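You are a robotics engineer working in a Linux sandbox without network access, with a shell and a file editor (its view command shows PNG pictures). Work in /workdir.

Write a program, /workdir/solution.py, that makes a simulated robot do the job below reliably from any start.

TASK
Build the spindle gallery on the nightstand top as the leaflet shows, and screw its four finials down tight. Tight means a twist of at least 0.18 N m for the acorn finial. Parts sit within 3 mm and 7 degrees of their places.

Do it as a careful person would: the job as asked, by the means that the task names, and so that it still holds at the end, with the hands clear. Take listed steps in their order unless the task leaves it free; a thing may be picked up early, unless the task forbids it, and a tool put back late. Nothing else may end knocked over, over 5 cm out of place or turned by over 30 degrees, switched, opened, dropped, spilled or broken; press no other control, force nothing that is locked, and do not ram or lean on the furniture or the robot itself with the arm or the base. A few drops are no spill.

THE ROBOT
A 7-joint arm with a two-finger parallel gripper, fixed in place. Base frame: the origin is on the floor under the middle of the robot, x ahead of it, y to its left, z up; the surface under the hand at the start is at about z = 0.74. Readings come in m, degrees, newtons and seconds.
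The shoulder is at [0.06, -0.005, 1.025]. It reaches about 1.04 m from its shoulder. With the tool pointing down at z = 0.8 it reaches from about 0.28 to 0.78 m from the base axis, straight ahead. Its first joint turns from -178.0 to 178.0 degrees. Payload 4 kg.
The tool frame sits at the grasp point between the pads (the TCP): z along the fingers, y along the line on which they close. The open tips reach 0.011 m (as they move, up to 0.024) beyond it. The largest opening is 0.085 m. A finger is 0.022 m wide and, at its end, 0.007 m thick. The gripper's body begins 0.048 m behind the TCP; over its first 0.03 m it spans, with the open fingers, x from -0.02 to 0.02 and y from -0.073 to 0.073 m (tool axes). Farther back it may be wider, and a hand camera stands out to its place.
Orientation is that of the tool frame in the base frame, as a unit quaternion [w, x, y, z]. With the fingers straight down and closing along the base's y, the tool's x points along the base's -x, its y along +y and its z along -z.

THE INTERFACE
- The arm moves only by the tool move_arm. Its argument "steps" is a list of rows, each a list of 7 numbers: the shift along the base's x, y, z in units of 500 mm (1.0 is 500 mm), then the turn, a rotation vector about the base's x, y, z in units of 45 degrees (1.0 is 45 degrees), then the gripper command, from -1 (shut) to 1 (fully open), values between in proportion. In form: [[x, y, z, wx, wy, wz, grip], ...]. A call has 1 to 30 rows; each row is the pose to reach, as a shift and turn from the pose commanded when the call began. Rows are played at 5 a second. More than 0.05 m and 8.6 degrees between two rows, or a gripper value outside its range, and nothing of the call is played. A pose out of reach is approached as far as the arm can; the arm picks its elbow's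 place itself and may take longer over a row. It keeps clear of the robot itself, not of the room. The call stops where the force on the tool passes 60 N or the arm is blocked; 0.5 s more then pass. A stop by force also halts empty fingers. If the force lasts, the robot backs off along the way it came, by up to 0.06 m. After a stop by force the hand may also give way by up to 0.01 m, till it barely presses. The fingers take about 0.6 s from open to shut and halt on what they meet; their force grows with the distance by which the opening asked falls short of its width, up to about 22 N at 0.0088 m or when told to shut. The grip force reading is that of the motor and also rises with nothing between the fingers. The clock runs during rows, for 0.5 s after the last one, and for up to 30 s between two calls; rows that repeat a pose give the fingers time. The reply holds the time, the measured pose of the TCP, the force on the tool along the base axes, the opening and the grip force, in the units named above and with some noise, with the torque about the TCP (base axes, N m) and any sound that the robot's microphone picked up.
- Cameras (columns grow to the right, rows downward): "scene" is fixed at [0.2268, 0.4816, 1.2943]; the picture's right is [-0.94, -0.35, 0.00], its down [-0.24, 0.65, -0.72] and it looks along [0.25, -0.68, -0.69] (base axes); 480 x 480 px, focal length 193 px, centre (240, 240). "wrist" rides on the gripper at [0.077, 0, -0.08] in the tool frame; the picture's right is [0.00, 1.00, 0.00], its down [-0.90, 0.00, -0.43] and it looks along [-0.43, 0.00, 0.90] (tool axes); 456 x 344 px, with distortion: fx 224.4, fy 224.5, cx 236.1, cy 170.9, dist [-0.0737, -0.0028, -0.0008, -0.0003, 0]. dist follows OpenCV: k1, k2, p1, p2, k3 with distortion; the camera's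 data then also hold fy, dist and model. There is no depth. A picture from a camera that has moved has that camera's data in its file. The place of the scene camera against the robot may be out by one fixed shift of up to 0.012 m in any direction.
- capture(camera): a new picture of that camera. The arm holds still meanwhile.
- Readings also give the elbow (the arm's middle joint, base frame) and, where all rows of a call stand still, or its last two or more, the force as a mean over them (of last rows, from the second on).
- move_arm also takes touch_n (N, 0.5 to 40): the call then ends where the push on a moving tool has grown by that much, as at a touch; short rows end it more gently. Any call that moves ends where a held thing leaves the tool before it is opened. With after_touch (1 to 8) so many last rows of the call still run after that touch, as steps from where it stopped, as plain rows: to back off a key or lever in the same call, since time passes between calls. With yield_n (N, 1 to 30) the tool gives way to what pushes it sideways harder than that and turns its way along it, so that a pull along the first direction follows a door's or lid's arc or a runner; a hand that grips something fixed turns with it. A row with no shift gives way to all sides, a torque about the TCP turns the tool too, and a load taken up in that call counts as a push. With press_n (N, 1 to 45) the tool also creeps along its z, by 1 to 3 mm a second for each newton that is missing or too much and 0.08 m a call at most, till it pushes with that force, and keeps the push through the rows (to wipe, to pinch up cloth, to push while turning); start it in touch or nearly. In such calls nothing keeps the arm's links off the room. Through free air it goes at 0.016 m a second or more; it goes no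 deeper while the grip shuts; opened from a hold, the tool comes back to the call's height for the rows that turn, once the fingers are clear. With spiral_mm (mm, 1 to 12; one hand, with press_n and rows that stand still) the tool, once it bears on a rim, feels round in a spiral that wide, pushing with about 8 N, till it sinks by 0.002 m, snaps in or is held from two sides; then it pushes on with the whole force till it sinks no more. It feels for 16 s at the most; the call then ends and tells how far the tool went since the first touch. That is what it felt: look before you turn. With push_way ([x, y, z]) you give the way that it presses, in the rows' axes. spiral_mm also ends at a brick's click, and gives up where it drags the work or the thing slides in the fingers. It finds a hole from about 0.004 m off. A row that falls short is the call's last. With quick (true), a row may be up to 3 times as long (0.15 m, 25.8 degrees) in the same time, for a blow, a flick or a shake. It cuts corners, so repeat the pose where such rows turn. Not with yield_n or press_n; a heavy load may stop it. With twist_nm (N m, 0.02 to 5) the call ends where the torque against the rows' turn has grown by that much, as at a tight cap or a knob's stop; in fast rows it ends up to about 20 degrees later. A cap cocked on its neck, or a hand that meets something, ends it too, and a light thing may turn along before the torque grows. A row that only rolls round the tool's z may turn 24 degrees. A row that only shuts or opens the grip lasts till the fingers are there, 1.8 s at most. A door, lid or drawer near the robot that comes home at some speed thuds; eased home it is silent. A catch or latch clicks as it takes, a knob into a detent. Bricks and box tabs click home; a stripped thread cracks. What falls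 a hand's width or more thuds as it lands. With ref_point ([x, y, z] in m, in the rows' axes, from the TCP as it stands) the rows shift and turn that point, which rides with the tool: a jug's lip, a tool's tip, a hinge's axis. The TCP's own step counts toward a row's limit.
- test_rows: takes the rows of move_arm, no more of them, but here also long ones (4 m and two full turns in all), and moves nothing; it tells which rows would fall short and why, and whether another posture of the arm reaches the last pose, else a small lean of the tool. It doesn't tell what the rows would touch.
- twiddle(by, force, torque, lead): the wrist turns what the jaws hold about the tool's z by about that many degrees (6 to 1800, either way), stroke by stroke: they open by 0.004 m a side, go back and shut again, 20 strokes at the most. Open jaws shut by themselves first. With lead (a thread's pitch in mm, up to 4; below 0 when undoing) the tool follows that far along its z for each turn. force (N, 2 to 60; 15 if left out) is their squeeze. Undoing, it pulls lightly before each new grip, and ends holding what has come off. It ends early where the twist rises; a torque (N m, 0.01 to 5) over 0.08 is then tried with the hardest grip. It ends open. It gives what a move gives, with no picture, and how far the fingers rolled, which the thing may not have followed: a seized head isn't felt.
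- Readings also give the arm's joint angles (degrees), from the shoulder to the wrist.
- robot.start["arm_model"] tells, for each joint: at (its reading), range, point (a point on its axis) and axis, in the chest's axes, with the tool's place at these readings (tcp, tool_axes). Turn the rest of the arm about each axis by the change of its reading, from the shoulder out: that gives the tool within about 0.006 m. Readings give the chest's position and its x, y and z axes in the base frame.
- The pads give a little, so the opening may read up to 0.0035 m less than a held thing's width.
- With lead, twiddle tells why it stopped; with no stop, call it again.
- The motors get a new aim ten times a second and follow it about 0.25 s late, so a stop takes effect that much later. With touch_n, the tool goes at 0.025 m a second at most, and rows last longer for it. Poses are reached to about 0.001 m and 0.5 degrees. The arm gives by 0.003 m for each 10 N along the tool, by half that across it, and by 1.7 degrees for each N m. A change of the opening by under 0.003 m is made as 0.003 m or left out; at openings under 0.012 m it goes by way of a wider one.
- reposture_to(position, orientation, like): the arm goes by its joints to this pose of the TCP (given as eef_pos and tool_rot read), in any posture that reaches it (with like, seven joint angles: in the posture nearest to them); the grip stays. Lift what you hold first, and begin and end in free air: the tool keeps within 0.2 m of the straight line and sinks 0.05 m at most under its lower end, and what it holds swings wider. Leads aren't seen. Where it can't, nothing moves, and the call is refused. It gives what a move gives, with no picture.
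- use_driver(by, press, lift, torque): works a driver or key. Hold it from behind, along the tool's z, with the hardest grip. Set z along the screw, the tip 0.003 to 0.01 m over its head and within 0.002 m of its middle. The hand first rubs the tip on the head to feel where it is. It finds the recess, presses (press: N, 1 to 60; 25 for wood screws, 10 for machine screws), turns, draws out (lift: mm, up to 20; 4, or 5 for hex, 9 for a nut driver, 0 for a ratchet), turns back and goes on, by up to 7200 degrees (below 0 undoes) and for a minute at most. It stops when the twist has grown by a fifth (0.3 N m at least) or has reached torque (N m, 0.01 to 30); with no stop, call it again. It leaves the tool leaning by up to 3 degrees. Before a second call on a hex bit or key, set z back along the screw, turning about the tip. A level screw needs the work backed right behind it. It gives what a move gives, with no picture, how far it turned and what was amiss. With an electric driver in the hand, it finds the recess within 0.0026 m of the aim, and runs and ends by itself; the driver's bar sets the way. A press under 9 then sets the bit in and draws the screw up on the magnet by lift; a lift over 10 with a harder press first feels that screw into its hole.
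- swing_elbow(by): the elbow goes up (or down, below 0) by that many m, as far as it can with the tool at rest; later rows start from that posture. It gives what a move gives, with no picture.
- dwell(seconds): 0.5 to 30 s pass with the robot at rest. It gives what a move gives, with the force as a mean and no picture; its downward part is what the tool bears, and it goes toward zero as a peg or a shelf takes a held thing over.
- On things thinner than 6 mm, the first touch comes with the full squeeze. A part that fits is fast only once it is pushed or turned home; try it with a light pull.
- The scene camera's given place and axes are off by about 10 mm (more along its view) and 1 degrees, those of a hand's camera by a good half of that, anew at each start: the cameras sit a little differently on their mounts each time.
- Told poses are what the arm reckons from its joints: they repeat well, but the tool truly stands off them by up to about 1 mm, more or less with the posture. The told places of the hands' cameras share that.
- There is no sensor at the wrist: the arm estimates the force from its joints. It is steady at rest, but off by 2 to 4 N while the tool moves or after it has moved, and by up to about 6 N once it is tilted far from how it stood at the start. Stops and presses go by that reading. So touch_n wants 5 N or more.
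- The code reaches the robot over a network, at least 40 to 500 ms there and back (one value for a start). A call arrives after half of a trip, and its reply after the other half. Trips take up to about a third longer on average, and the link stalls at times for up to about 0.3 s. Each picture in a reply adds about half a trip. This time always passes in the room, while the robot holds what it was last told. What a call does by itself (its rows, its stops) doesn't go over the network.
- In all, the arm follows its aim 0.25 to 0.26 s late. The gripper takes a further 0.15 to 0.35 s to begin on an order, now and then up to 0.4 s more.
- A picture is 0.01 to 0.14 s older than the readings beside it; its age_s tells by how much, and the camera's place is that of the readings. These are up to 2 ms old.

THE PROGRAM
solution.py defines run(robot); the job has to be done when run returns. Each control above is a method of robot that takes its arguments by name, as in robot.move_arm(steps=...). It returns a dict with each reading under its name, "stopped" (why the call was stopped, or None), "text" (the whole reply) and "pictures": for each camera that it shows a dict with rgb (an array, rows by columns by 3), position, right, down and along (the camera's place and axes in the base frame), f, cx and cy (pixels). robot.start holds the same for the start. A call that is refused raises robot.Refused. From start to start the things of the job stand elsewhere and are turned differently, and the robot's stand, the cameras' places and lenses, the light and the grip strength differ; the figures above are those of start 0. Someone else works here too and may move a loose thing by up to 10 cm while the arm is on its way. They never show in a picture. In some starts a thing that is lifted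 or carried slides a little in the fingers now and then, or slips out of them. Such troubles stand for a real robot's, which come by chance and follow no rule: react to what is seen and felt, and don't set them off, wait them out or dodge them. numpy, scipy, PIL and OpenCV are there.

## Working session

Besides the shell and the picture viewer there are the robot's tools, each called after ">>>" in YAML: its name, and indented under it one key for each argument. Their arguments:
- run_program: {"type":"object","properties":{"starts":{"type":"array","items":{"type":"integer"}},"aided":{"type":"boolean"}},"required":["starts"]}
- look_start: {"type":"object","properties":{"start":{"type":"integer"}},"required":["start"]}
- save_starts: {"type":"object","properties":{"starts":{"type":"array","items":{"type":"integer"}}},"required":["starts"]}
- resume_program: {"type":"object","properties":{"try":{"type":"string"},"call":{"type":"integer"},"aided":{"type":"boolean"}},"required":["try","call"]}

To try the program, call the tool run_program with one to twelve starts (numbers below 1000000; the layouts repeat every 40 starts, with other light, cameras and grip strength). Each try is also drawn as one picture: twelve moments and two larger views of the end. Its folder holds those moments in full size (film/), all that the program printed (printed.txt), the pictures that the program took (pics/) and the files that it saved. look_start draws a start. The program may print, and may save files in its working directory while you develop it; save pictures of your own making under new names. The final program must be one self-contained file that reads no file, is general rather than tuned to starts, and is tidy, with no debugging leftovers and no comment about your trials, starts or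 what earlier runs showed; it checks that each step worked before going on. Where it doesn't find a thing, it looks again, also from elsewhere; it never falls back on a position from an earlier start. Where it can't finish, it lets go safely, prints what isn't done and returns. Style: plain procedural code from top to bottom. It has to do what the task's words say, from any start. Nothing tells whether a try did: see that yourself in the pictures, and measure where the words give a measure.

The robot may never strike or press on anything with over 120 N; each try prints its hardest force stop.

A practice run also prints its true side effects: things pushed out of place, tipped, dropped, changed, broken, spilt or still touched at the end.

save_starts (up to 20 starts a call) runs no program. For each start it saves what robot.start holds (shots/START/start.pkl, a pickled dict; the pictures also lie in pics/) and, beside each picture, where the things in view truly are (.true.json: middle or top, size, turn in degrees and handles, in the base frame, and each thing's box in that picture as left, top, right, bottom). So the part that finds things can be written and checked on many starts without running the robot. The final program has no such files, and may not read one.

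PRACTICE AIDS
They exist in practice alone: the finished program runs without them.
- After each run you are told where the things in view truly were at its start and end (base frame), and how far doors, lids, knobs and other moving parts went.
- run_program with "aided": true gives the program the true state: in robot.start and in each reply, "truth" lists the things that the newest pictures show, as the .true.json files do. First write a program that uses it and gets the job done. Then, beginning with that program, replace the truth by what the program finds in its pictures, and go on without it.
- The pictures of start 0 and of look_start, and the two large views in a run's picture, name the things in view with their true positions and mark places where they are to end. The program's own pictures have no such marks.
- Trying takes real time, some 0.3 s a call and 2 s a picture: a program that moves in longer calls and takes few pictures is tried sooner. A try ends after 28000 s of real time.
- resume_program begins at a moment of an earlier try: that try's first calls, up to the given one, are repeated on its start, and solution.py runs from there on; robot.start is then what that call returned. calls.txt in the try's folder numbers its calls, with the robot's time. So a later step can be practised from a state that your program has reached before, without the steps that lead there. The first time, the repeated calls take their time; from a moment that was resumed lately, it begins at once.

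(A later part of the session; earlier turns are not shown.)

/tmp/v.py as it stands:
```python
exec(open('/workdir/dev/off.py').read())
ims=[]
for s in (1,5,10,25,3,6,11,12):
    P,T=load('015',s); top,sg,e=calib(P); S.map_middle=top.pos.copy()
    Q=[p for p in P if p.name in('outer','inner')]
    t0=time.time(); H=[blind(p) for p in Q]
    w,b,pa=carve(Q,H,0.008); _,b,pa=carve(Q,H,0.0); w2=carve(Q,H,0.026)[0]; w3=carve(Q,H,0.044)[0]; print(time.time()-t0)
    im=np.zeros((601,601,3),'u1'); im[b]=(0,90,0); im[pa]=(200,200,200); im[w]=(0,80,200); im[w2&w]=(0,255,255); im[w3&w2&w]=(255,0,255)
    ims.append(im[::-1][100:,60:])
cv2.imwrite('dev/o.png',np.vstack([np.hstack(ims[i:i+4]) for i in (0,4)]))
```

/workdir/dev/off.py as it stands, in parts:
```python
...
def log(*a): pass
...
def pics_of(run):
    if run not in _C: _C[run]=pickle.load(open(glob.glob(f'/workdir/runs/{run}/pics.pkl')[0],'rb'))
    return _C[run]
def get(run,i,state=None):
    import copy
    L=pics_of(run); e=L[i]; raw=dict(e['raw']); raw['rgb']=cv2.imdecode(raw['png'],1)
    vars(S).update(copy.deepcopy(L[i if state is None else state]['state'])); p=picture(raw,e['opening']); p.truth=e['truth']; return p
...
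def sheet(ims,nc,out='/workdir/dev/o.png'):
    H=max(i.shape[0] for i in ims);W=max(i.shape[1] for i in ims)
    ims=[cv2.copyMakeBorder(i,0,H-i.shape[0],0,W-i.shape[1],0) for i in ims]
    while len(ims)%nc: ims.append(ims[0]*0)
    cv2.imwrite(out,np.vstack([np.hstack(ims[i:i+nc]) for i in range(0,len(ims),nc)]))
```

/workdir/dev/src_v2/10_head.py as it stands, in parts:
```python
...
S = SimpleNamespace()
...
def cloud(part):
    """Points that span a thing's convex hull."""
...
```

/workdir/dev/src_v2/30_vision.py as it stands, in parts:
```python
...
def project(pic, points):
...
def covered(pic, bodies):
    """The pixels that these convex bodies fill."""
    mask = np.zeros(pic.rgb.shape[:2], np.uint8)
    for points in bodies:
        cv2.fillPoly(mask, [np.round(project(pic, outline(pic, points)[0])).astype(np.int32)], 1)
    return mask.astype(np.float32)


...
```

View /workdir/start0/pics/000_scene.png

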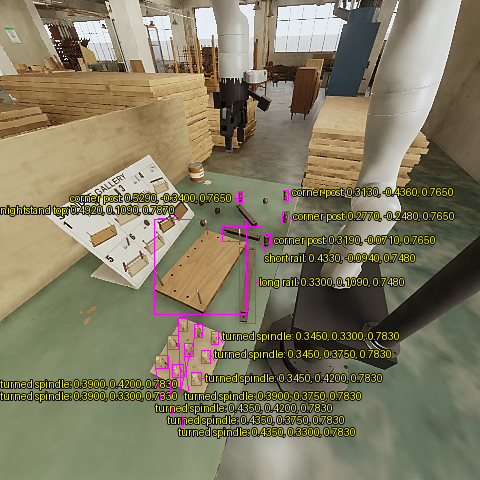

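```bash
cd /workdir; grep -H -E "LOST|left the tool" runs/*/log.txt | cut -c1-200; echo; for d in runs/0{15,17,19,20,23,24}_*; do echo $d $(grep -c gripped $d/log.txt) $(grep -c TROUBLE $d/log.txt); done; ls runs/024_start3; cat runs/024_start3/printed.txt | head -30; nproc; free -g
```

```text
runs/019_start10/log.txt:[c287 p67] STOP stopped in row 5: the held thing left the tool
runs/019_start10/log.txt:[c287 p67] travel stopped stopped in row 5: the held thing left the tool [ 48.06 399.52  83.7 ] (35.1 47.3 -17.2 58.9 13.1 75.4 -6)
runs/020_start25/log.txt:[c68 p24] STOP stopped in row 12: the held thing left the tool
runs/020_start25/log.txt:[c68 p24] LOST post [524.48 236.72 925.02] 0 117.5
runs/020_start4/log.txt:[c510 p122] STOP stopped in row 5: the held thing left the tool
runs/020_start4/log.txt:[c510 p122] LOST short rail [631.39 168.76 842.  ] 0 823.2
runs/024_start3/log.txt:[c161 p32] STOP stopped in row 5: the held thing left the tool
runs/024_start3/log.txt:[c161 p32] LOST spindle [ 80.47 619.91 870.95] 0 336.2

runs/015_start1
runs/015_start10
runs/015_start11
runs/015_start12
runs/015_start25
runs/015_start3
runs/015_start5
runs/015_start6
runs/017_start10 13 3
runs/017_start12 4 1
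runs/017_start25 3 1
runs/017_start5 2 1
runs/019_start10 13 1
runs/019_start12 15 1
runs/019_start25 18 3
runs/019_start5 21 2
runs/020_start10 18 2
runs/020_start12 22 3
runs/020_start2 18 2
runs/020_start25 4 4
runs/020_start4 23 4
runs/020_start5 18 2
runs/020_start7 18 2
runs/020_start8 17 1
runs/023_start14 0 0
runs/023_start26 0 0
runs/023_start9 0 0
runs/024_start14 21 0
runs/024_start22 24 2
runs/024_start3 13 4
runs/024_start6 21 0
runs/024_start9 18 2
calls.txt
film
film.png
log.txt
pics
pics.pkl
printed.txt
solution.py
The arm stays as it is: it found no way there; nothing moved
The arm stays as it is: it found no way there; nothing moved
The arm stays as it is: it found no way there; nothing moved
Stopped: no spindle is to be found
12 built; 4 troubles; [c573 p146] END 1115.6 cpu 82
2
               total        used        free      shared  buff/cache   available
Mem:               3           0           3           0           0           3
Swap:              0           0           0grep: runs/015_start1/log.txt: No such file or directory
grep: runs/015_start1/log.txt: No such file or directory
grep: runs/015_start10/log.txt: No such file or directory
grep: runs/015_start10/log.txt: No such file or directory
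grep: runs/015_start11/log.txt: No such file or directory
grep: runs/015_start11/log.txt: No such file or directory
grep: runs/015_start12/log.txt: No such file or directory
grep: runs/015_start12/log.txt: No such file or directory
grep: runs/015_start25/log.txt: No such file or directory
grep: runs/015_start25/log.txt: No such file or directory
grep: runs/015_start3/log.txt: No such file or directory
grep: runs/015_start3/log.txt: No such file or directory
grep: runs/015_start5/log.txt: No such file or directory
grep: runs/015_start5/log.txt: No such file or directory
grep: runs/015_start6/log.txt: No such file or directory
grep: runs/015_start6/log.txt: No such file or directory
```

```bash
cd /workdir; cat runs/024_start14/log.txt | cut -c1-170 | sed -n 1,70p; tail -50 runs/024_start14/log.txt | cut -c1-170
```

```text
[c0 p-1] unwind (121.0 -48.1 78.3 94 47 96.1 138.0) [   0.4    -6.83    1.04 -173.4     0.11    0.  ]
[c2 p-1] unwound (-5 26.3 3.6 58.7 -1.6 95 1.3) [ 0.5  -6.77  1.12  0.01 -0.    0.  ]
[c19 p7] mount [ -5.59   0.76 -13.31  -3.51   7.43   6.56] 0.0703 0.74
[c39 p17] leaflet 0.87
[c39 p17] long rail (0.688 0.000688)
[c39 p17] short rail (0.86 0.000444)
[c39 p17] short rail (0.753 0.000462)
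[c39 p17] found post [ 369.72 -188.37] 1
[c39 p17] found post [ 404.14 -249.68] 0.958
[c39 p17] found finial [ 477.81 -235.21] 0.957
[c39 p17] found post [610.95 -12.49] 0.912
[c39 p17] found post [ 712.13 -164.87] 0.911
[c39 p17] found finial [318.98 -24.11] 0.903
[c39 p17] found finial [355.55  49.93] 0.848
[c39 p17] found finial [ 630.92 -152.59] 0.793
[c39 p17] survey {'post': 0, 'spindle': 0, 'long rail': 0, 'short rail': 0, 'finial': 0}
[c39 p17] STEP (post (-0.135 0.072) 0 0.018) 69.7
[c41 p18] sight post 0.956 0.408 [ 0.05 -0.19] 0
[c48 p18] gripped post 0.0316 330 0 0.0356 0.0216 [-0.05  0.36  0.28] 93.1
[c49 p19] in hand [-0.54  0.21  0.  ] [ 0.22 -0.   45.27]
[c53 p20] sight top 0.984 0 [-1.03 -0.27] -0.172
[c53 p20] in hand None [-0.32  0.21 45.27]
[c57 p20] probe [0. 0.] [ 0.48  0.34 -5.97] None (-0.1 -0.6 0.3)
[c60 p20] seated [ 0.28 -0.06  0.23] stopped in row 14: TOUCH (-0.8 -1.9 0.8)
[c65 p20] height 0.687 stopped in row 13: TOUCH (0.4 -1.1 1)
[c66 p20] STEP (post (0.135 0.072) 0 0.018) 133.2
[c69 p21] sight post 0.978 0.367 [ 0.6  -0.43] 0
[c76 p21] gripped post 0.0362 320 0 0.0356 0.022 [ 0.03 -0.46  0.  ] 148.8
[c77 p22] in hand [-0.8   0.26 -0.  ] [-0.32 -0.   45.  ]
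[c81 p23] sight top 0.888 0 [1.34 0.18] -0.127
[c81 p23] in hand [-0.05  0.03 -0.  ] [-1.12  0.26 45.  ]
[c86 p23] probe [0. 0.] [-0.15  0.66 -5.88] None (0.4 -1.3 -0.3)
[c89 p23] seated [-0.15  0.46 -0.38] stopped in row 15: TOUCH (-0.5 -0.3 0.6)
[c94 p23] height 0.611 stopped in row 14: TOUCH (0.6 -1.4 0)
[c95 p23] STEP (post (-0.135 -0.072) 0 0.018) 189.9
[c97 p24] sight post 0.956 0.382 [-0.54  0.75] 0
[c104 p24] gripped post 0.0361 0 0 0.0356 0.022 [-0.01  0.1  -0.07] 201.2
[c105 p25] in hand [-0.24  0.36  0.  ] [ 0.01 -0.   44.93]
[c110 p26] sight top 1 0 [-0.82 -0.86] 0.084
[c110 p26] in hand [-0.11 -0.08  0.  ] [-0.23  0.36 44.93]
[c114 p26] probe [0. 0.] [ 0.39 -0.13 -6.08] None (-0.9 -2.3 1.4)
[c117 p26] seated [ 0.59  0.17 -0.08] stopped in row 13: TOUCH (0.8 -0.5 1.5)
[c122 p26] height 0.627 stopped in row 12: TOUCH (-1.8 -1.9 0.9)
[c123 p26] STEP (post (0.135 -0.072) 0 0.018) 243.7
[c125 p27] sight post 0.978 0.403 [-0.16  1.26] 0
[c135 p27] gripped post 0.0603 350 0 0.0356 0.022 [-0.24 -0.53 -0.16] 260.4
[c136 p28] in hand [-0.57  0.25 -0.  ] [ 0.14 -0.   44.85]
[c140 p29] sight top 0.936 0 [0.34 1.07] 0.0298
[c140 p29] in hand None [-0.43  0.25 44.85]
[c147 p29] probe [0. 0.] [ 0.39  0.09 -5.7 ] None (0.9 -2 1.2)
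[c150 p29] seated [ 0.39  0.49 -0.4 ] stopped in row 13: TOUCH (-0.5 -1.8 -0.9)
[c156 p29] height 0.627 stopped in row 12: TOUCH (-0.3 -0.5 -0.3)
[c157 p29] STEP (spindle (-0.09 0.072) 0 0.0115) 307.1
[c159 p30] sight rack 1 0.183 [-0.19 -0.98] -0.0977
[c165 p30] gripped spindle 0.00814 50 0 0.027 0.0128 [ 0.38 -0.05  0.13] 319.2
[c170 p32] sight top 1 0 [-0.69 -0.28] 0.000189
[c174 p32] probe [0. 0.] [ 0.08 -0.13 -6.51] None (-0.8 -2.1 4.4)
[c179 p32] height 0.742 stopped in row 13: TOUCH (-0.2 -0.1 0.2)
[c180 p32] STEP (spindle (-0.045 0.072) 0 0.0115) 348.8
[c182 p33] sight rack 1 0 [0.03 0.48] -0.0151
[c186 p33] gripped spindle 0.0081 50 0 0.027 0.0128 [-0.31  0.19 -0.08] 357.9
[c191 p35] sight top 0.949 0 [ 0.11 -0.13] 0.0047
[c197 p35] probe [0. 0.] [ 0.09  0.09 -2.4 ] stopped in row 8: TOUCH (-1.1 -1 -1)
[c200 p35] probe [0.  6.5] [ 5.09 -4.41 -0.1 ] stopped in row 12: TOUCH (-0.8 -1.5 0.3)
[c203 p35] probe [0. 0.] [-0.01  0.39 -6.7 ] stopped in row 19: TOUCH (-0.7 -0.6 0.6)
[c208 p35] height 0.638 stopped in row 13: TOUCH (1.7 -2.6 1)
[c209 p35] STEP (spindle (0 0.072) 0 0.0115) 399.9
[c211 p36] sight rack 1 0 [-0.15 -0.25] 0.00425
[c218 p36] gripped spindle 0.00809 50 0 0.027 0.0128 [ 0.06 -0.05 -0.08] 412.0
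[c223 p38] sight top 0.967 0 [0.33 0.13] 0.0535
[c451 p67] seated [0.2  0.35 0.1 ] stopped in row 16: TOUCH (0.8 -3.6 0.9)
[c456 p67] height 0.923 stopped in row 14: TOUCH (0.5 -2 0.8)
[c460 p67] height 0.923 stopped in row 15: TOUCH (-0.6 -1.8 0.2)
[c461 p67] STEP (finial (-0.135 0.072) 0 0.084) 870.8
[c463 p68] sight finial 0.889 0.419 [-1.26 -0.8 ] 0
[c467 p68] gripped finial 0.0165 10 0 0.04 0.0252 [-0.24  0.16 -0.1 ] 880.4
[c472 p70] sight top 1 0.343 [-0.48  0.13] -0.0448
[c476 p70] probe [0. 0.] [ 0.61 -0.1   0.67] stopped in row 7: TOUCH (-1.1 -1.8 1.4)
[c479 p70] probe [0.  6.5] [ 4.31 -4.2   0.97] stopped in row 12: TOUCH (-0.7 -1.8 1)
[c482 p70] probe [0. 0.] [-0.09 -0.1  -0.93] stopped in row 16: TOUCH (0.9 -2.5 -0.7)
[c488 p70] probe [1.2 0. ] [1.11 1.3  0.97] stopped in row 13: TOUCH (0 -2.2 1)
[c494 p70] probe [0.6  1.04] [ 0.61 -0.2  -3.63] stopped in row 17: TOUCH (-0.3 -2.2 -2.7)
[c495 p70] twiddle [-0.1   0.6   8.17] None -153.5 900.0 6
[c496 p70] twiddle [0.4  1.4  7.07] None -153.5 900.0 6
[c497 p70] twiddle [-0.2   0.9   6.27] the twist at the wrist rose to the torque asked for -16.6 563.0 6
[c502 p70] twiddle [-0.8   0.    0.47] the twist at the wrist rose to the torque asked for -17.6 2 2
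[c507 p70] height 0.797 stopped in row 13: TOUCH (-0.8 -0.7 1.7)
[c508 p70] STEP (finial (0.135 0.072) 0 0.084) 1148.8
[c510 p71] sight finial 0.917 0.413 [0.25 0.54] 0
[c514 p71] gripped finial 1 330 0 0.04 0.0256 [-0.08 -0.27 -0.03] 1160.8
[c519 p73] sight top 0.994 0.184 [1.91 0.5 ] -0.29
[c523 p73] probe [0. 0.] [-0.41  0.26 -4.35] stopped in row 9: TOUCH (-0.3 -1.5 1.4)
[c524 p73] twiddle [0.3  0.   4.45] None -167.0 860.0 6
[c525 p73] twiddle [0.6  0.9  2.65] None -167.2 900.0 6
[c526 p73] twiddle [0.4  0.5  2.05] the twist at the wrist rose to the torque asked for -15.1 399.0 5
[c531 p73] twiddle [ 0.3   0.4  -0.05] the twist at the wrist rose to the torque asked for -23.8 2 2
[c536 p73] height 0.533 stopped in row 13: TOUCH (0.3 -1.5 1.4)
[c537 p73] STEP (finial (-0.135 -0.072) 0 0.084) 1391.5
[c539 p74] sight finial 0.972 0.4 [-1.62  0.99] 0
[c546 p74] gripped finial 1 350 0 0.04 0.0256 [0.14 0.12 0.61] 1403.3
[c552 p76] sight top 1 0.194 [ 0.27 -0.24] 0.416
[c557 p76] probe [0. 0.] [-0.11 -0.5  -4.58] stopped in row 9: TOUCH (-0.1 -1.9 0.9)
[c558 p76] twiddle [-1.3   0.7   3.52] None -42.2 900.0 6
[c559 p76] twiddle [-0.5   2.1   1.92] None -175.1 880.0 6
[c560 p76] twiddle [-1.    2.1   1.42] the twist at the wrist rose to the torque asked for -22.5 399.0 5
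[c562 p76] twiddle [-1.3   1.3   0.82] the twist at the wrist rose to the torque asked for -25.9 1 2
[c567 p76] height 0.654 stopped in row 13: TOUCH (0 -3 0.6)
[c568 p76] STEP (finial (0.135 -0.072) 0 0.084) 1625.4
[c571 p77] sight finial 0.909 0.437 [ 0.72 -0.01] 0
[c580 p77] gripped finial 0.0842 260 0 0.04 0.0259 [0.18 0.14 0.03] 1642.2
[c589 p79] sight finial 0.944 0.416 [-0.92  0.24] 0
[c593 p79] gripped finial 0.0382 50 0 0.04 0.0256 [-0.04 -0.29 -0.28] 1667.7
[c598 p81] sight top 1 0.223 [-1.17  1.14] -0.215
[c605 p81] probe [0. 0.] [-0.98 -0.67 -4.3 ] stopped in row 8: TOUCH (0.3 -2.2 0.6)
[c606 p81] twiddle [0.1 0.2 3.3] None -147.5 900.0 6
[c607 p81] twiddle [1.4 0.5 1.7] None -148.5 900.0 6
[c608 p81] twiddle [0.4 0.7 1.2] the twist at the wrist rose to the torque asked for -121.4 352.0 4
[c613 p81] twiddle [-0.5  0.2  0.4] the twist at the wrist rose to the torque asked for -122.7 1 2
[c619 p81] height 0.344 stopped in row 13: TOUCH (1.5 -3 0.3)
[c621 p81] END 1895.9 cpu 19.9
```

```bash
cd /workdir; cat dev/v.py dev/z.py dev/x2.py; for s in 15 16 17; do python3 - <<E
exec(open('/workdir/dev/off.py').read())
L=pics_of('021_start$s'); print(len(L))
T={}
for e in L[-19:]:
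    for t in e['truth'] or []: T[(t['name'],tuple(np.round(t['centre'],3)))]=t
print(list(T.values())[0])
for k,t in sorted(T.items()):
    print(k[0],np.array(t['centre'])*1000,np.array(t['size'])*1000,t.get('turn'), t.get('yaw'))
E
done 2>&1 | cut -c1-200 | head -90
```

```text
exec(open('/workdir/dev/off.py').read())
# v.py scale ncols run:i,j ...
ims=[]
for a in sys.argv[3:]:
    run,idx=a.split(':')
    for i in idx.split(','):
        p=get(run,int(i)); ims.append(draw(p,(),float(sys.argv[1]),0.7,f'{run}:{i}'))
sheet(ims,int(sys.argv[2]))
exec(open('/workdir/dev/off.py').read())
# z.py scale ncols x0,y0,x1,y1 run:i,j ...   (crop; held part's outline drawn when scale is negative)
ims=[]; sc=float(sys.argv[1]); x0,y0,x1,y1=map(int,sys.argv[3].split(','))
for a in sys.argv[4:]:
    run,idx=a.split(':')
    for i in idx.split(','):
        p=get(run,int(i)); k=abs(sc)
        im=draw(p,[carried(S.held,p.tool_pos,p.tool_rot)] if sc<0 and S.held else (),k,0.7)[int(y0*k):int(y1*k),int(x0*k):int(x1*k)].copy()
        cv2.putText(im,f'{run[-7:]}:{i}',(3,14),0,0.45,(0,0,255),1); ims.append(im)
sheet(ims,int(sys.argv[2]))

def run(robot):
    robot=_Robot(robot); wake(robot); S.width=S.reply['opening']
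    p,rot=S.pos,S.rot
    def tw(**k):
        note(robot.twiddle(**k)); S.aim,S.aim_rot,S.width=S.pos,S.rot,S.reply['opening']
        return '%d%s'%(S.reply['fingers rolled'],'*' if S.reply['stopped'] else '')
    for dz in (0,-0.002,0.004):
        for t in (0.1,0.14,0.18,0.22):
            out=[]
            for i in range(2):
                glide(p+dz*UP,rot); out.append(tw(by=30,force=22,torque=t,lead=1.0))
            print('twiddle',dz,t,out)
    for t in (0.1,0.15,0.2,0.25):
        out=[]
        for step in (1,4,12):
            glide(p,rot); set_opening(0.0); y=heading(S.rot[:,0]); r0=S.aim_rot
            play([(S.aim,spun(-step*(i+1))@r0) for i in range(min(30,48//step))],twist_nm=t)
            out.append((step,round(wrap(heading(S.rot[:,0])-y),1),'*' if S.reply['stopped'] else '',S.reply['moment'][2])); set_opening(0.038)
        print('roll',t,out)
63
{'name': 'nightstand top', 'centre': [0.54, 0.276, 0.787], 'size': [0.31, 0.184, 0.094], 'yaw': -75.0, 'tilt': 0, 'foot_top_z': [0.74, 0.834]}
corner post [574. 425. 783.] [22. 21. 50.] None -53.0
corner post [618. -14. 750.] [22. 21. 50.] None 172.0
corner post [645. 164. 783.] [22. 21. 50.] None -82.0
corner post [722.  -4. 765.] [22. 21. 50.] None -79.0
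long rail [574. 274. 766.] [292.  22.  16.] None 108.0
nightstand top [540. 276. 787.] [310. 184.  94.] None -75.0
short rail [584.  34. 748.] [166.  22.  16.] None 0.0
turned spindle [395. 570. 783.] [13. 13. 63.] None -90.0
turned spindle [403. 543. 765.] [13. 13. 63.] None 85.0
turned spindle [440. 570. 783.] [13. 13. 63.] None -90.0
turned spindle [485. 525. 783.] [13. 13. 63.] None -90.0
turned spindle [485. 570. 783.] [13. 13. 63.] None -90.0
turned spindle [555. 466. 747.] [13. 13. 63.] None 132.0
turned spindle [560. -54.   7.] [13. 13. 63.] None 60.0
turned spindle [586. 381. 783.] [13. 13. 63.] None -75.0
turned spindle [598. 338. 783.] [13. 13. 63.] None -84.0
61
{'name': 'nightstand top', 'centre': [0.457, 0.23, 0.787], 'size': [0.31, 0.184, 0.094], 'yaw': -90.0, 'tilt': 0, 'foot_top_z': [0.74, 0.834]}
acorn finial [385.  95. 845.] [26. 26. 31.] None -127.0
acorn finial [530. 365. 845.] [26. 26. 31.] None -14.0
acorn finial [593. 138. 755.] [26. 26. 31.] None 145.0
corner post [391. 352. 783.] [22. 21. 50.] None 94.0
corner post [460. -80. 765.] [22. 21. 50.] None 141.0
corner post [529.  94. 783.] [22. 21. 50.] None -90.0
corner post [530. 365. 783.] [22. 21. 50.] None 28.0
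long rail [306. 276. 748.] [292.  22.  16.] None -89.0
nightstand top [457. 230. 787.] [310. 184.  94.] None -90.0
short rail [473.  31. 748.] [166.  22.  16.] None -4.0
short rail [478. -25. 748.] [166.  22.  16.] None -1.0
turned spindle [345. 570. 783.] [13. 13. 63.] None -90.0
turned spindle [390. 570. 783.] [13. 13. 63.] None -90.0
turned spindle [434.  52. 747.] [13. 13. 63.] None 86.0
turned spindle [435. 525. 783.] [13. 13. 63.] None -90.0
turned spindle [435. 570. 783.] [13. 13. 63.] None -90.0
turned spindle [508. 254. 765.] [13. 13. 63.] None -10.0
turned spindle [512. 357. 765.] [13. 13. 63.] None -131.0
turned spindle [529. 274. 783.] [13. 13. 63.] None -100.0
turned spindle [530. 320. 783.] [13. 13. 63.] None -89.0
64
{'name': 'nightstand top', 'centre': [0.302, 0.527, 0.787], 'size': [0.31, 0.184, 0.094], 'yaw': 144.0, 'tilt': 0, 'foot_top_z': [0.74, 0.834]}
corner post [150. 548. 783.] [22. 21. 50.] None 65.0
corner post [369. 389. 783.] [22. 21. 50.] None -161.0
corner post [506. 446. 765.] [22. 21. 50.] None 21.0
corner post [563. 418. 765.] [22. 21. 50.] None -121.0
long rail [252. 329. 748.] [292.  22.  16.] None -47.0
nightstand top [302. 527. 787.] [310. 184.  94.] None 144.0
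short rail [417. 340. 748.] [166.  22.  16.] None 36.0
turned spindle [-18. 647. 783.] [13. 13. 63.] None -45.0
turned spindle [ 14. 679. 783.] [13. 13. 63.] None -45.0
turned spindle [ 46. 711. 783.] [13. 13. 63.] None -45.0
turned spindle [ 78. 679. 783.] [13. 13. 63.] None -45.0
turned spindle [162. 702. 747.] [13. 13. 63.] None -124.0
turned spindle [234. 491. 765.] [13. 13. 63.] None 43.0
turned spindle [296. 442. 783.] [13. 13. 63.] None -41.0
turned spindle [332. 416. 783.] [13. 13. 63.] None -30.0
turned spindle [396. 428. 783.] [13. 13. 63.] None -80.0
```

```bash
cd /workdir; python3 dev/v.py 1.3 3 021_start15:54,55,58,61 021_start16:53,56,57 021_start17:56,59
```

```text
(no output)
```

View /workdir/dev/o.png

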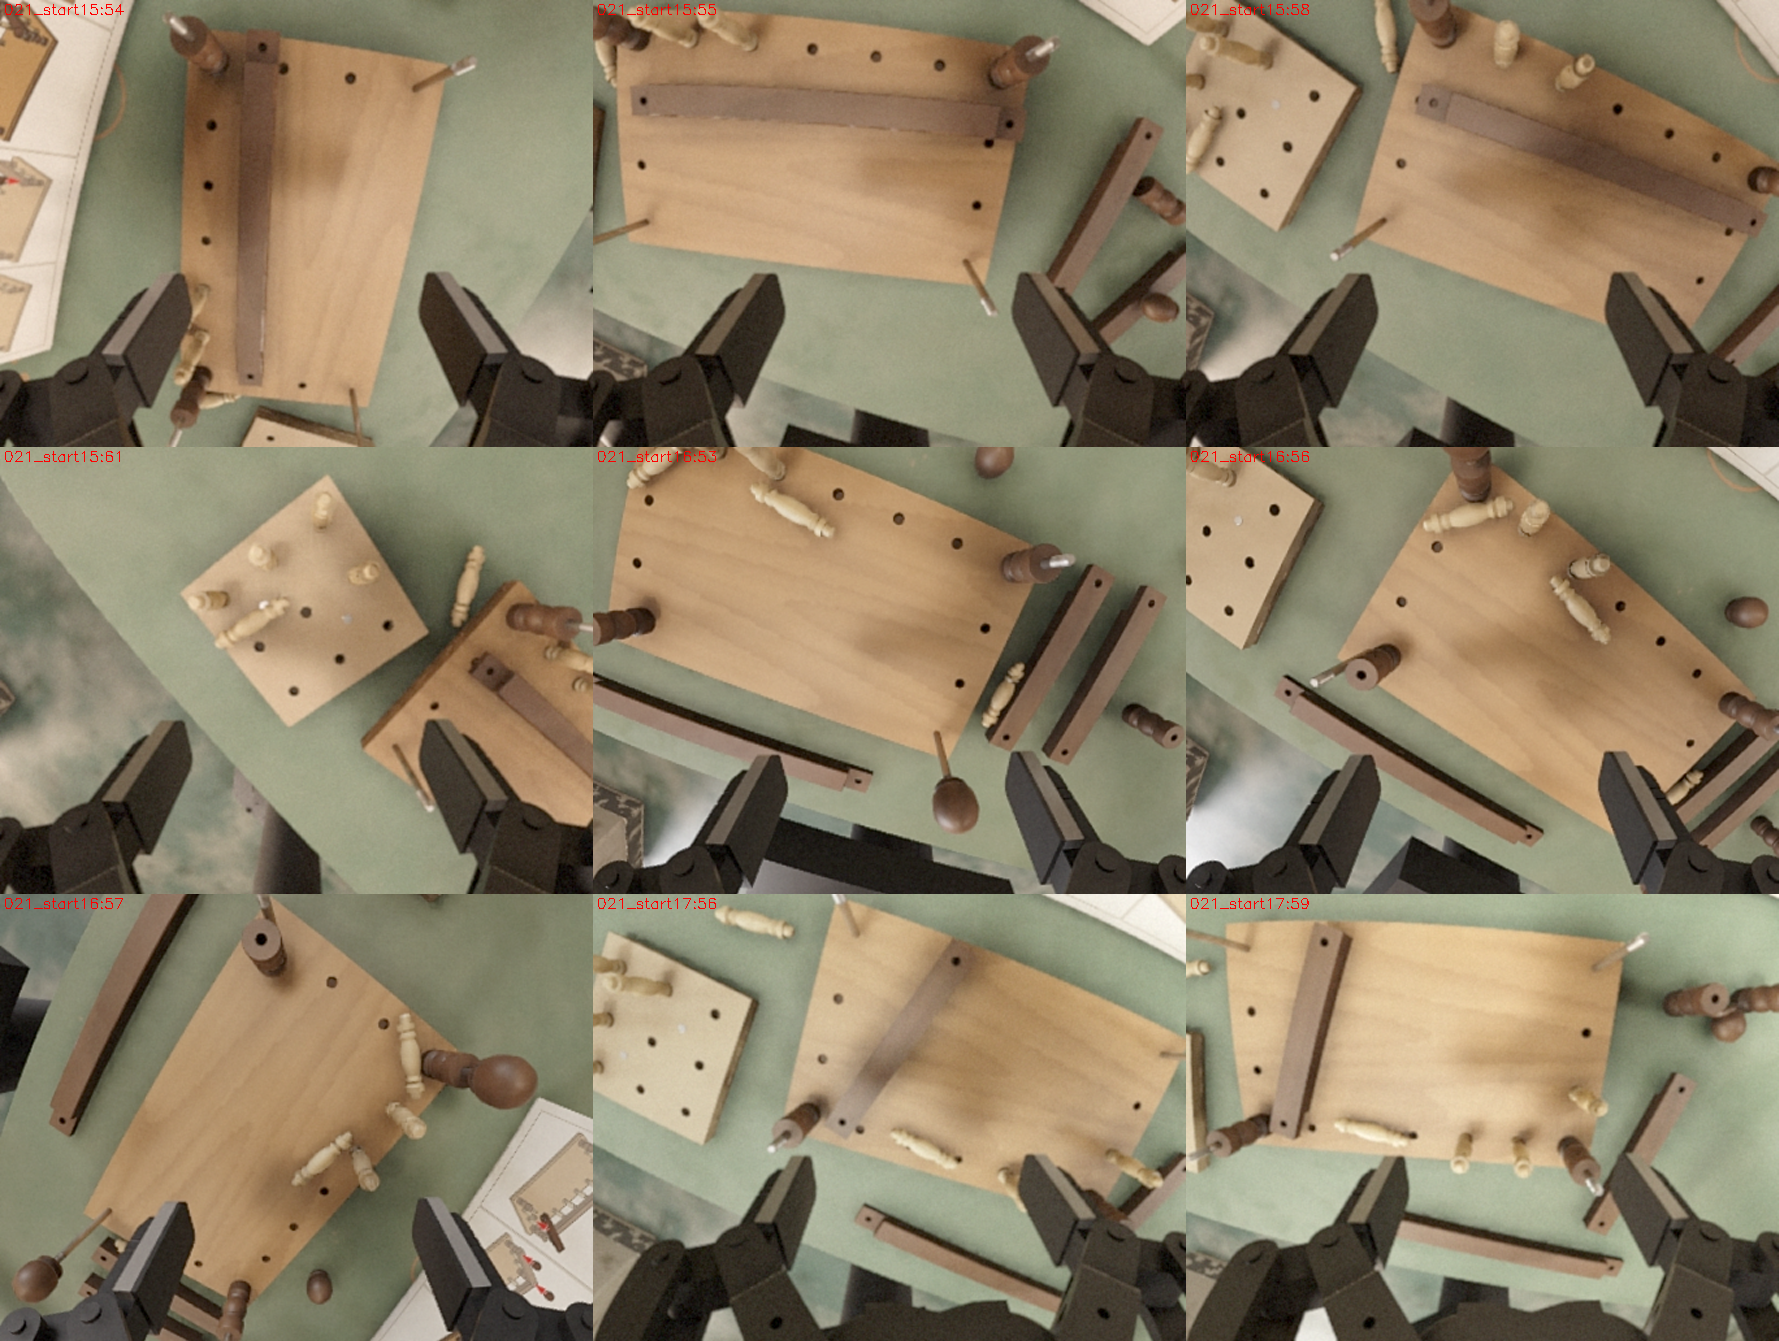

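```bash
cd /workdir; grep -B7 -A6 "LOST" runs/020_start4/log.txt runs/020_start25/log.txt runs/024_start3/log.txt -h | cut -c1-170; grep -B7 -A3 "left the tool" runs/019_start10/log.txt | cut -c1-170; sed -n 283,290p runs/019_start10/calls.txt | cut -c1-200; sed -n 505,512p runs/020_start4/calls.txt | cut -c1-200; grep -h "seated" runs/02[04]*/log.txt | awk '{print $6}' | tr -d ']' | sort -n | tail -15 | tr '\n' ' '
```

```text
[c491 p119] in hand [0.02 0.44 0.  ] [ 0.4  -0.   26.13]
[c499 p120] sight short rail 0.932 0.23 [0.42 0.52] -0.367
[c499 p120] notch 0.23 -12 [0.03 0.3 ] 0
[c501 p121] sight short rail 0.989 0.213 [-0.36 -0.34] -0.00125
[c507 p121] gripped short rail 1 0 0 0.036 0.022 [-0.22 -0.32  0.43] 819.9
[c508 p122] in hand [-0.29  0.82 -0.  ] [ 0.35 -0.   26.92]
[c510 p122] STOP stopped in row 5: the held thing left the tool
[c510 p122] LOST short rail [631.39 168.76 842.  ] 0 823.2
[c510 p122] TROUBLE a short rail slipped out of the fingers
[c531 p132] leaflet 0.809
[c531 p132] short rail (0.779 0.000573)
[c531 p132] found finial [401.   191.91] 0.707
[c531 p132] found finial [612.86 478.78] 0.706
[c531 p132] found finial [716.42 335.27] 0.671
--
[c54 p20] seated [ 0.23 -0.33 -0.14] stopped in row 13: TOUCH (1 -2.5 0.2)
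[c58 p22] STEP (post (0.135 0.072) 0 0.018) 102.8
[c60 p23] sight post 0.958 0.357 [-0.41 -1.4 ] 0
[c64 p23] gripped post 0.0199 350 0 0.0356 0.022 [0.03 0.17 0.25] 111.6
[c65 p24] in hand [-0.16  0.26 -0.  ] [ 0.   -0.   45.25]
[c68 p24] STOP stopped in row 12: the held thing left the tool
[c68 p24] SOUND (heard: thud)
[c68 p24] LOST post [524.48 236.72 925.02] 0 117.5
[c68 p24] TROUBLE a post slipped out of the fingers
[c88 p34] leaflet 0.863
[c88 p34] long rail (0.734 0.000783)
[c88 p34] short rail (0.902 0.000378)
[c88 p34] short rail (0.799 0.000401)
[c88 p34] found post [ 600.55 -315.51] 1
--
[c139 p30] probe [0. 0.] [ 0.35  0.9  -6.26] None (-1.3 2.2 4)
[c142 p30] seated [-0.15  0.4  -0.76] stopped in row 14: TOUCH (0.5 -0.1 4.3)
[c148 p30] height 0.697 stopped in row 12: TOUCH (-1.9 0.5 3.6)
[c149 p30] STEP (spindle (-0.09 0.072) 0 0.0115) 319.2
[c151 p31] sight rack 1 0.236 [ 0.19 -0.05] 0.0597
[c158 p31] gripped spindle 0.0105 90 0 0.027 0.0128 [-0.63  0.16 -0.09] 333.0
[c161 p32] STOP stopped in row 5: the held thing left the tool
[c161 p32] LOST spindle [ 80.47 619.91 870.95] 0 336.2
[c161 p32] TROUBLE a spindle slipped out of the fingers
[c179 p41] unwind (-4.8 2.7 -72.6 106.4 3.1 60.9 -1.9) [ 0.36 66.91  1.05 -0.11 11.88  0.07]
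[c181 p41] unwound (65.5 26.5 -2.4 58.4 1.1 95.2 -0.8) [ 0.5  66.96  1.12 -0.21 -0.16 -0.03]
[c183 p42] leaflet 0.864
[c183 p42] long rail (0.802 0.000624)
[c183 p42] short rail (0.973 0.000676)
[c271 p64] holes [-0.46  0.27]
[c271 p64] sight top 0.992 0 [ 0.19 -0.36  0.  ] 0.0966
[c273 p64] probe [0. 0.] [ 0.56 -0.37 -6.77] stopped in row 13: TOUCH (1.8 0 1.5)
[c276 p65] STEP (spindle (0.135 -0.024) 0 0.0115) 449.4
[c278 p66] holes [-0.28 -0.13 -0.36 -0.13 -0.31 -0.26 -0.46 -0.1  -0.39 -0.19]
[c278 p66] sight rack 0.905 0 [-0.24 -0.06  0.  ] 0.231
[c283 p66] gripped spindle (0.0222 50 0 0.027) 0.0128 [0.18 0.09 0.2 ]
[c287 p67] STOP stopped in row 5: the held thing left the tool
[c287 p67] SOUND (heard: thud)
[c287 p67] travel stopped stopped in row 5: the held thing left the tool [ 48.06 399.52  83.7 ] (35.1 47.3 -17.2 58.9 13.1 75.4 -6)
[c287 p67] TROUBLE the arm was stopped on its way
[c288 p67] END 469.6 cpu 15.7
283 462.1 s move_arm
284 462.3 s capture
285 463.9 s move_arm
286 465.6 s move_arm
287 467.2 s move_arm
288 469.6 s move_arm
505 817.7 s move_arm
506 818.5 s move_arm
507 819.9 s move_arm
508 820.0 s capture
509 821.4 s move_arm
510 823.2 s move_arm
511 829.8 s move_arm
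512 832.2 s move_arm
4.18 7.32 7.32 7.32 7.42 7.42 7.42 7.52 7.83 7.83 7.83 7.83 7.93 7.93 8.03 
```

```bash
cd /workdir; grep -c "TROUBLE height" runs/0{19,20,24}*/log.txt | tr '\n' ' '; cat > dev/t19.py <<'E'
exec(open('/workdir/dev/off.py').read())
ims=[]
for run,i,c in [('021_start15',60,(0.403,0.543)),('021_start15',61,(0.403,0.543)),('021_start15',62,(0.403,0.543)),('021_start15',45,(0.403,0.543)),('021_start16',53,(0.508,0.254)),('021_start17',56,(0.234,0.491))]:
    p=get(run,i); u=project(p,np.array([*c,0.765])).astype(int)
    x0,y0=max(u[0]-45,0),max(u[1]-45,0)
    L=np.log(cv2.GaussianBlur(p.rgb[...,1],(0,0),0.8)+6)
    row=[]
    def crop(a): 
        a=a[y0:y0+90,x0:x0+90]; return cv2.resize(a,None,fx=3,fy=3,interpolation=cv2.INTER_NEAREST)
    row.append(crop(p.rgb[...,::-1].astype('u1')))
    for ch,g in ((L,1.5),(p.tint[...,0],6),(p.tint[...,1],6)):
        m=np.median(ch[y0+25:y0+65,x0+25:x0+65]); row.append(crop(cv2.applyColorMap(np.clip(128+(ch-m)*g*128,0,255).astype('u1'),cv2.COLORMAP_JET)))
    ims+=row
sheet(ims,8)
E
python3 dev/t19.py
```

```text
runs/019_start10/log.txt:0 runs/019_start12/log.txt:0 runs/019_start25/log.txt:0 runs/019_start5/log.txt:0 runs/020_start10/log.txt:0 runs/020_start12/log.txt:0 runs/020_start2/log.txt:0 runs/020_start25/log.txt:0 runs/020_start4/log.txt:0 runs/020_start5/log.txt:0 runs/020_start7/log.txt:0 runs/020_start8/log.txt:0 runs/024_start14/log.txt:0 runs/024_start22/log.txt:0 runs/024_start3/log.txt:0 runs/024_start6/log.txt:0 runs/024_start9/log.txt:0 
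```

View /workdir/dev/o.png

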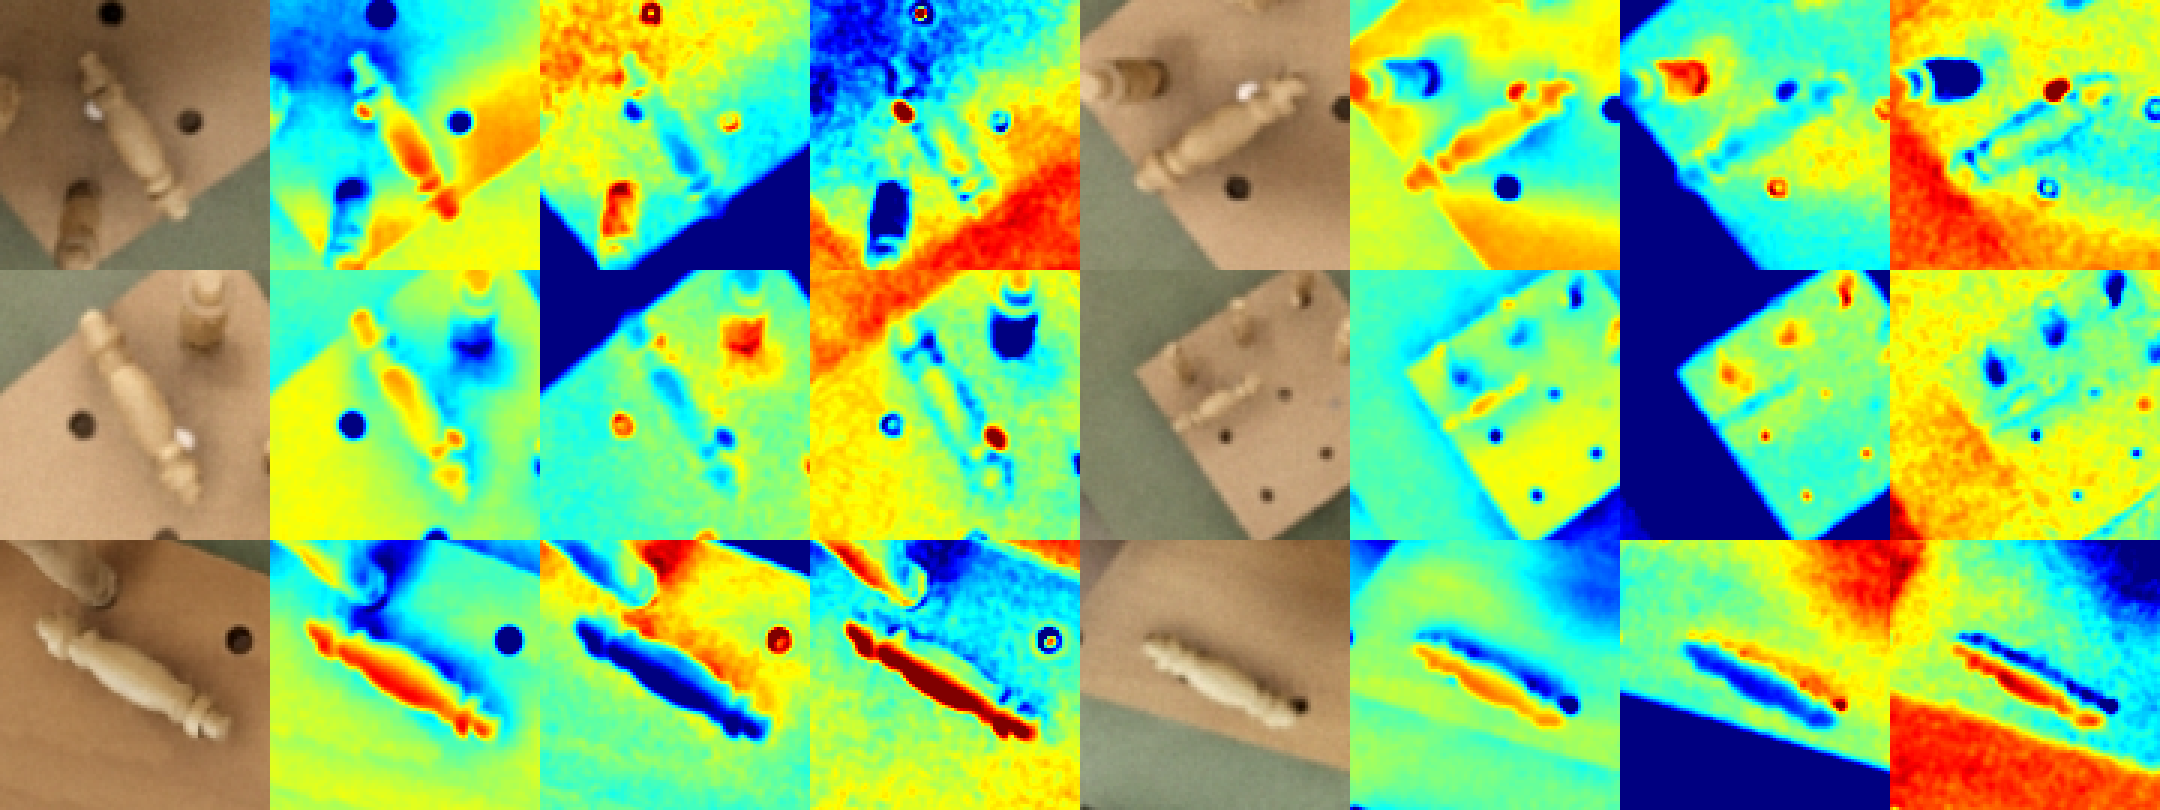

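```bash
cd /workdir; cat > dev/t19.py <<'E'
exec(open('/workdir/dev/off.py').read())
ims=[]
for run,i in [('021_start15',55),('021_start17',56),('021_start16',56),('021_start16',44)]:
    p=get(run,i)
    L=np.log(cv2.GaussianBlur(p.rgb[...,1],(0,0),0.8)+6)
    face=covered(p,[cloud(S.top)[1::2]])>0
    ims.append(p.rgb[...,::-1].astype('u1'))
    for ch,g in ((L,1),(p.tint[...,0],4),(p.tint[...,1],4)):
        m=np.median(ch[face]); ims.append(cv2.applyColorMap(np.clip(128+(ch-m)*g*128,0,255).astype('u1'),cv2.COLORMAP_JET))
sheet(ims,4)
E
python3 dev/t19.py
```

```text
(no output)
```

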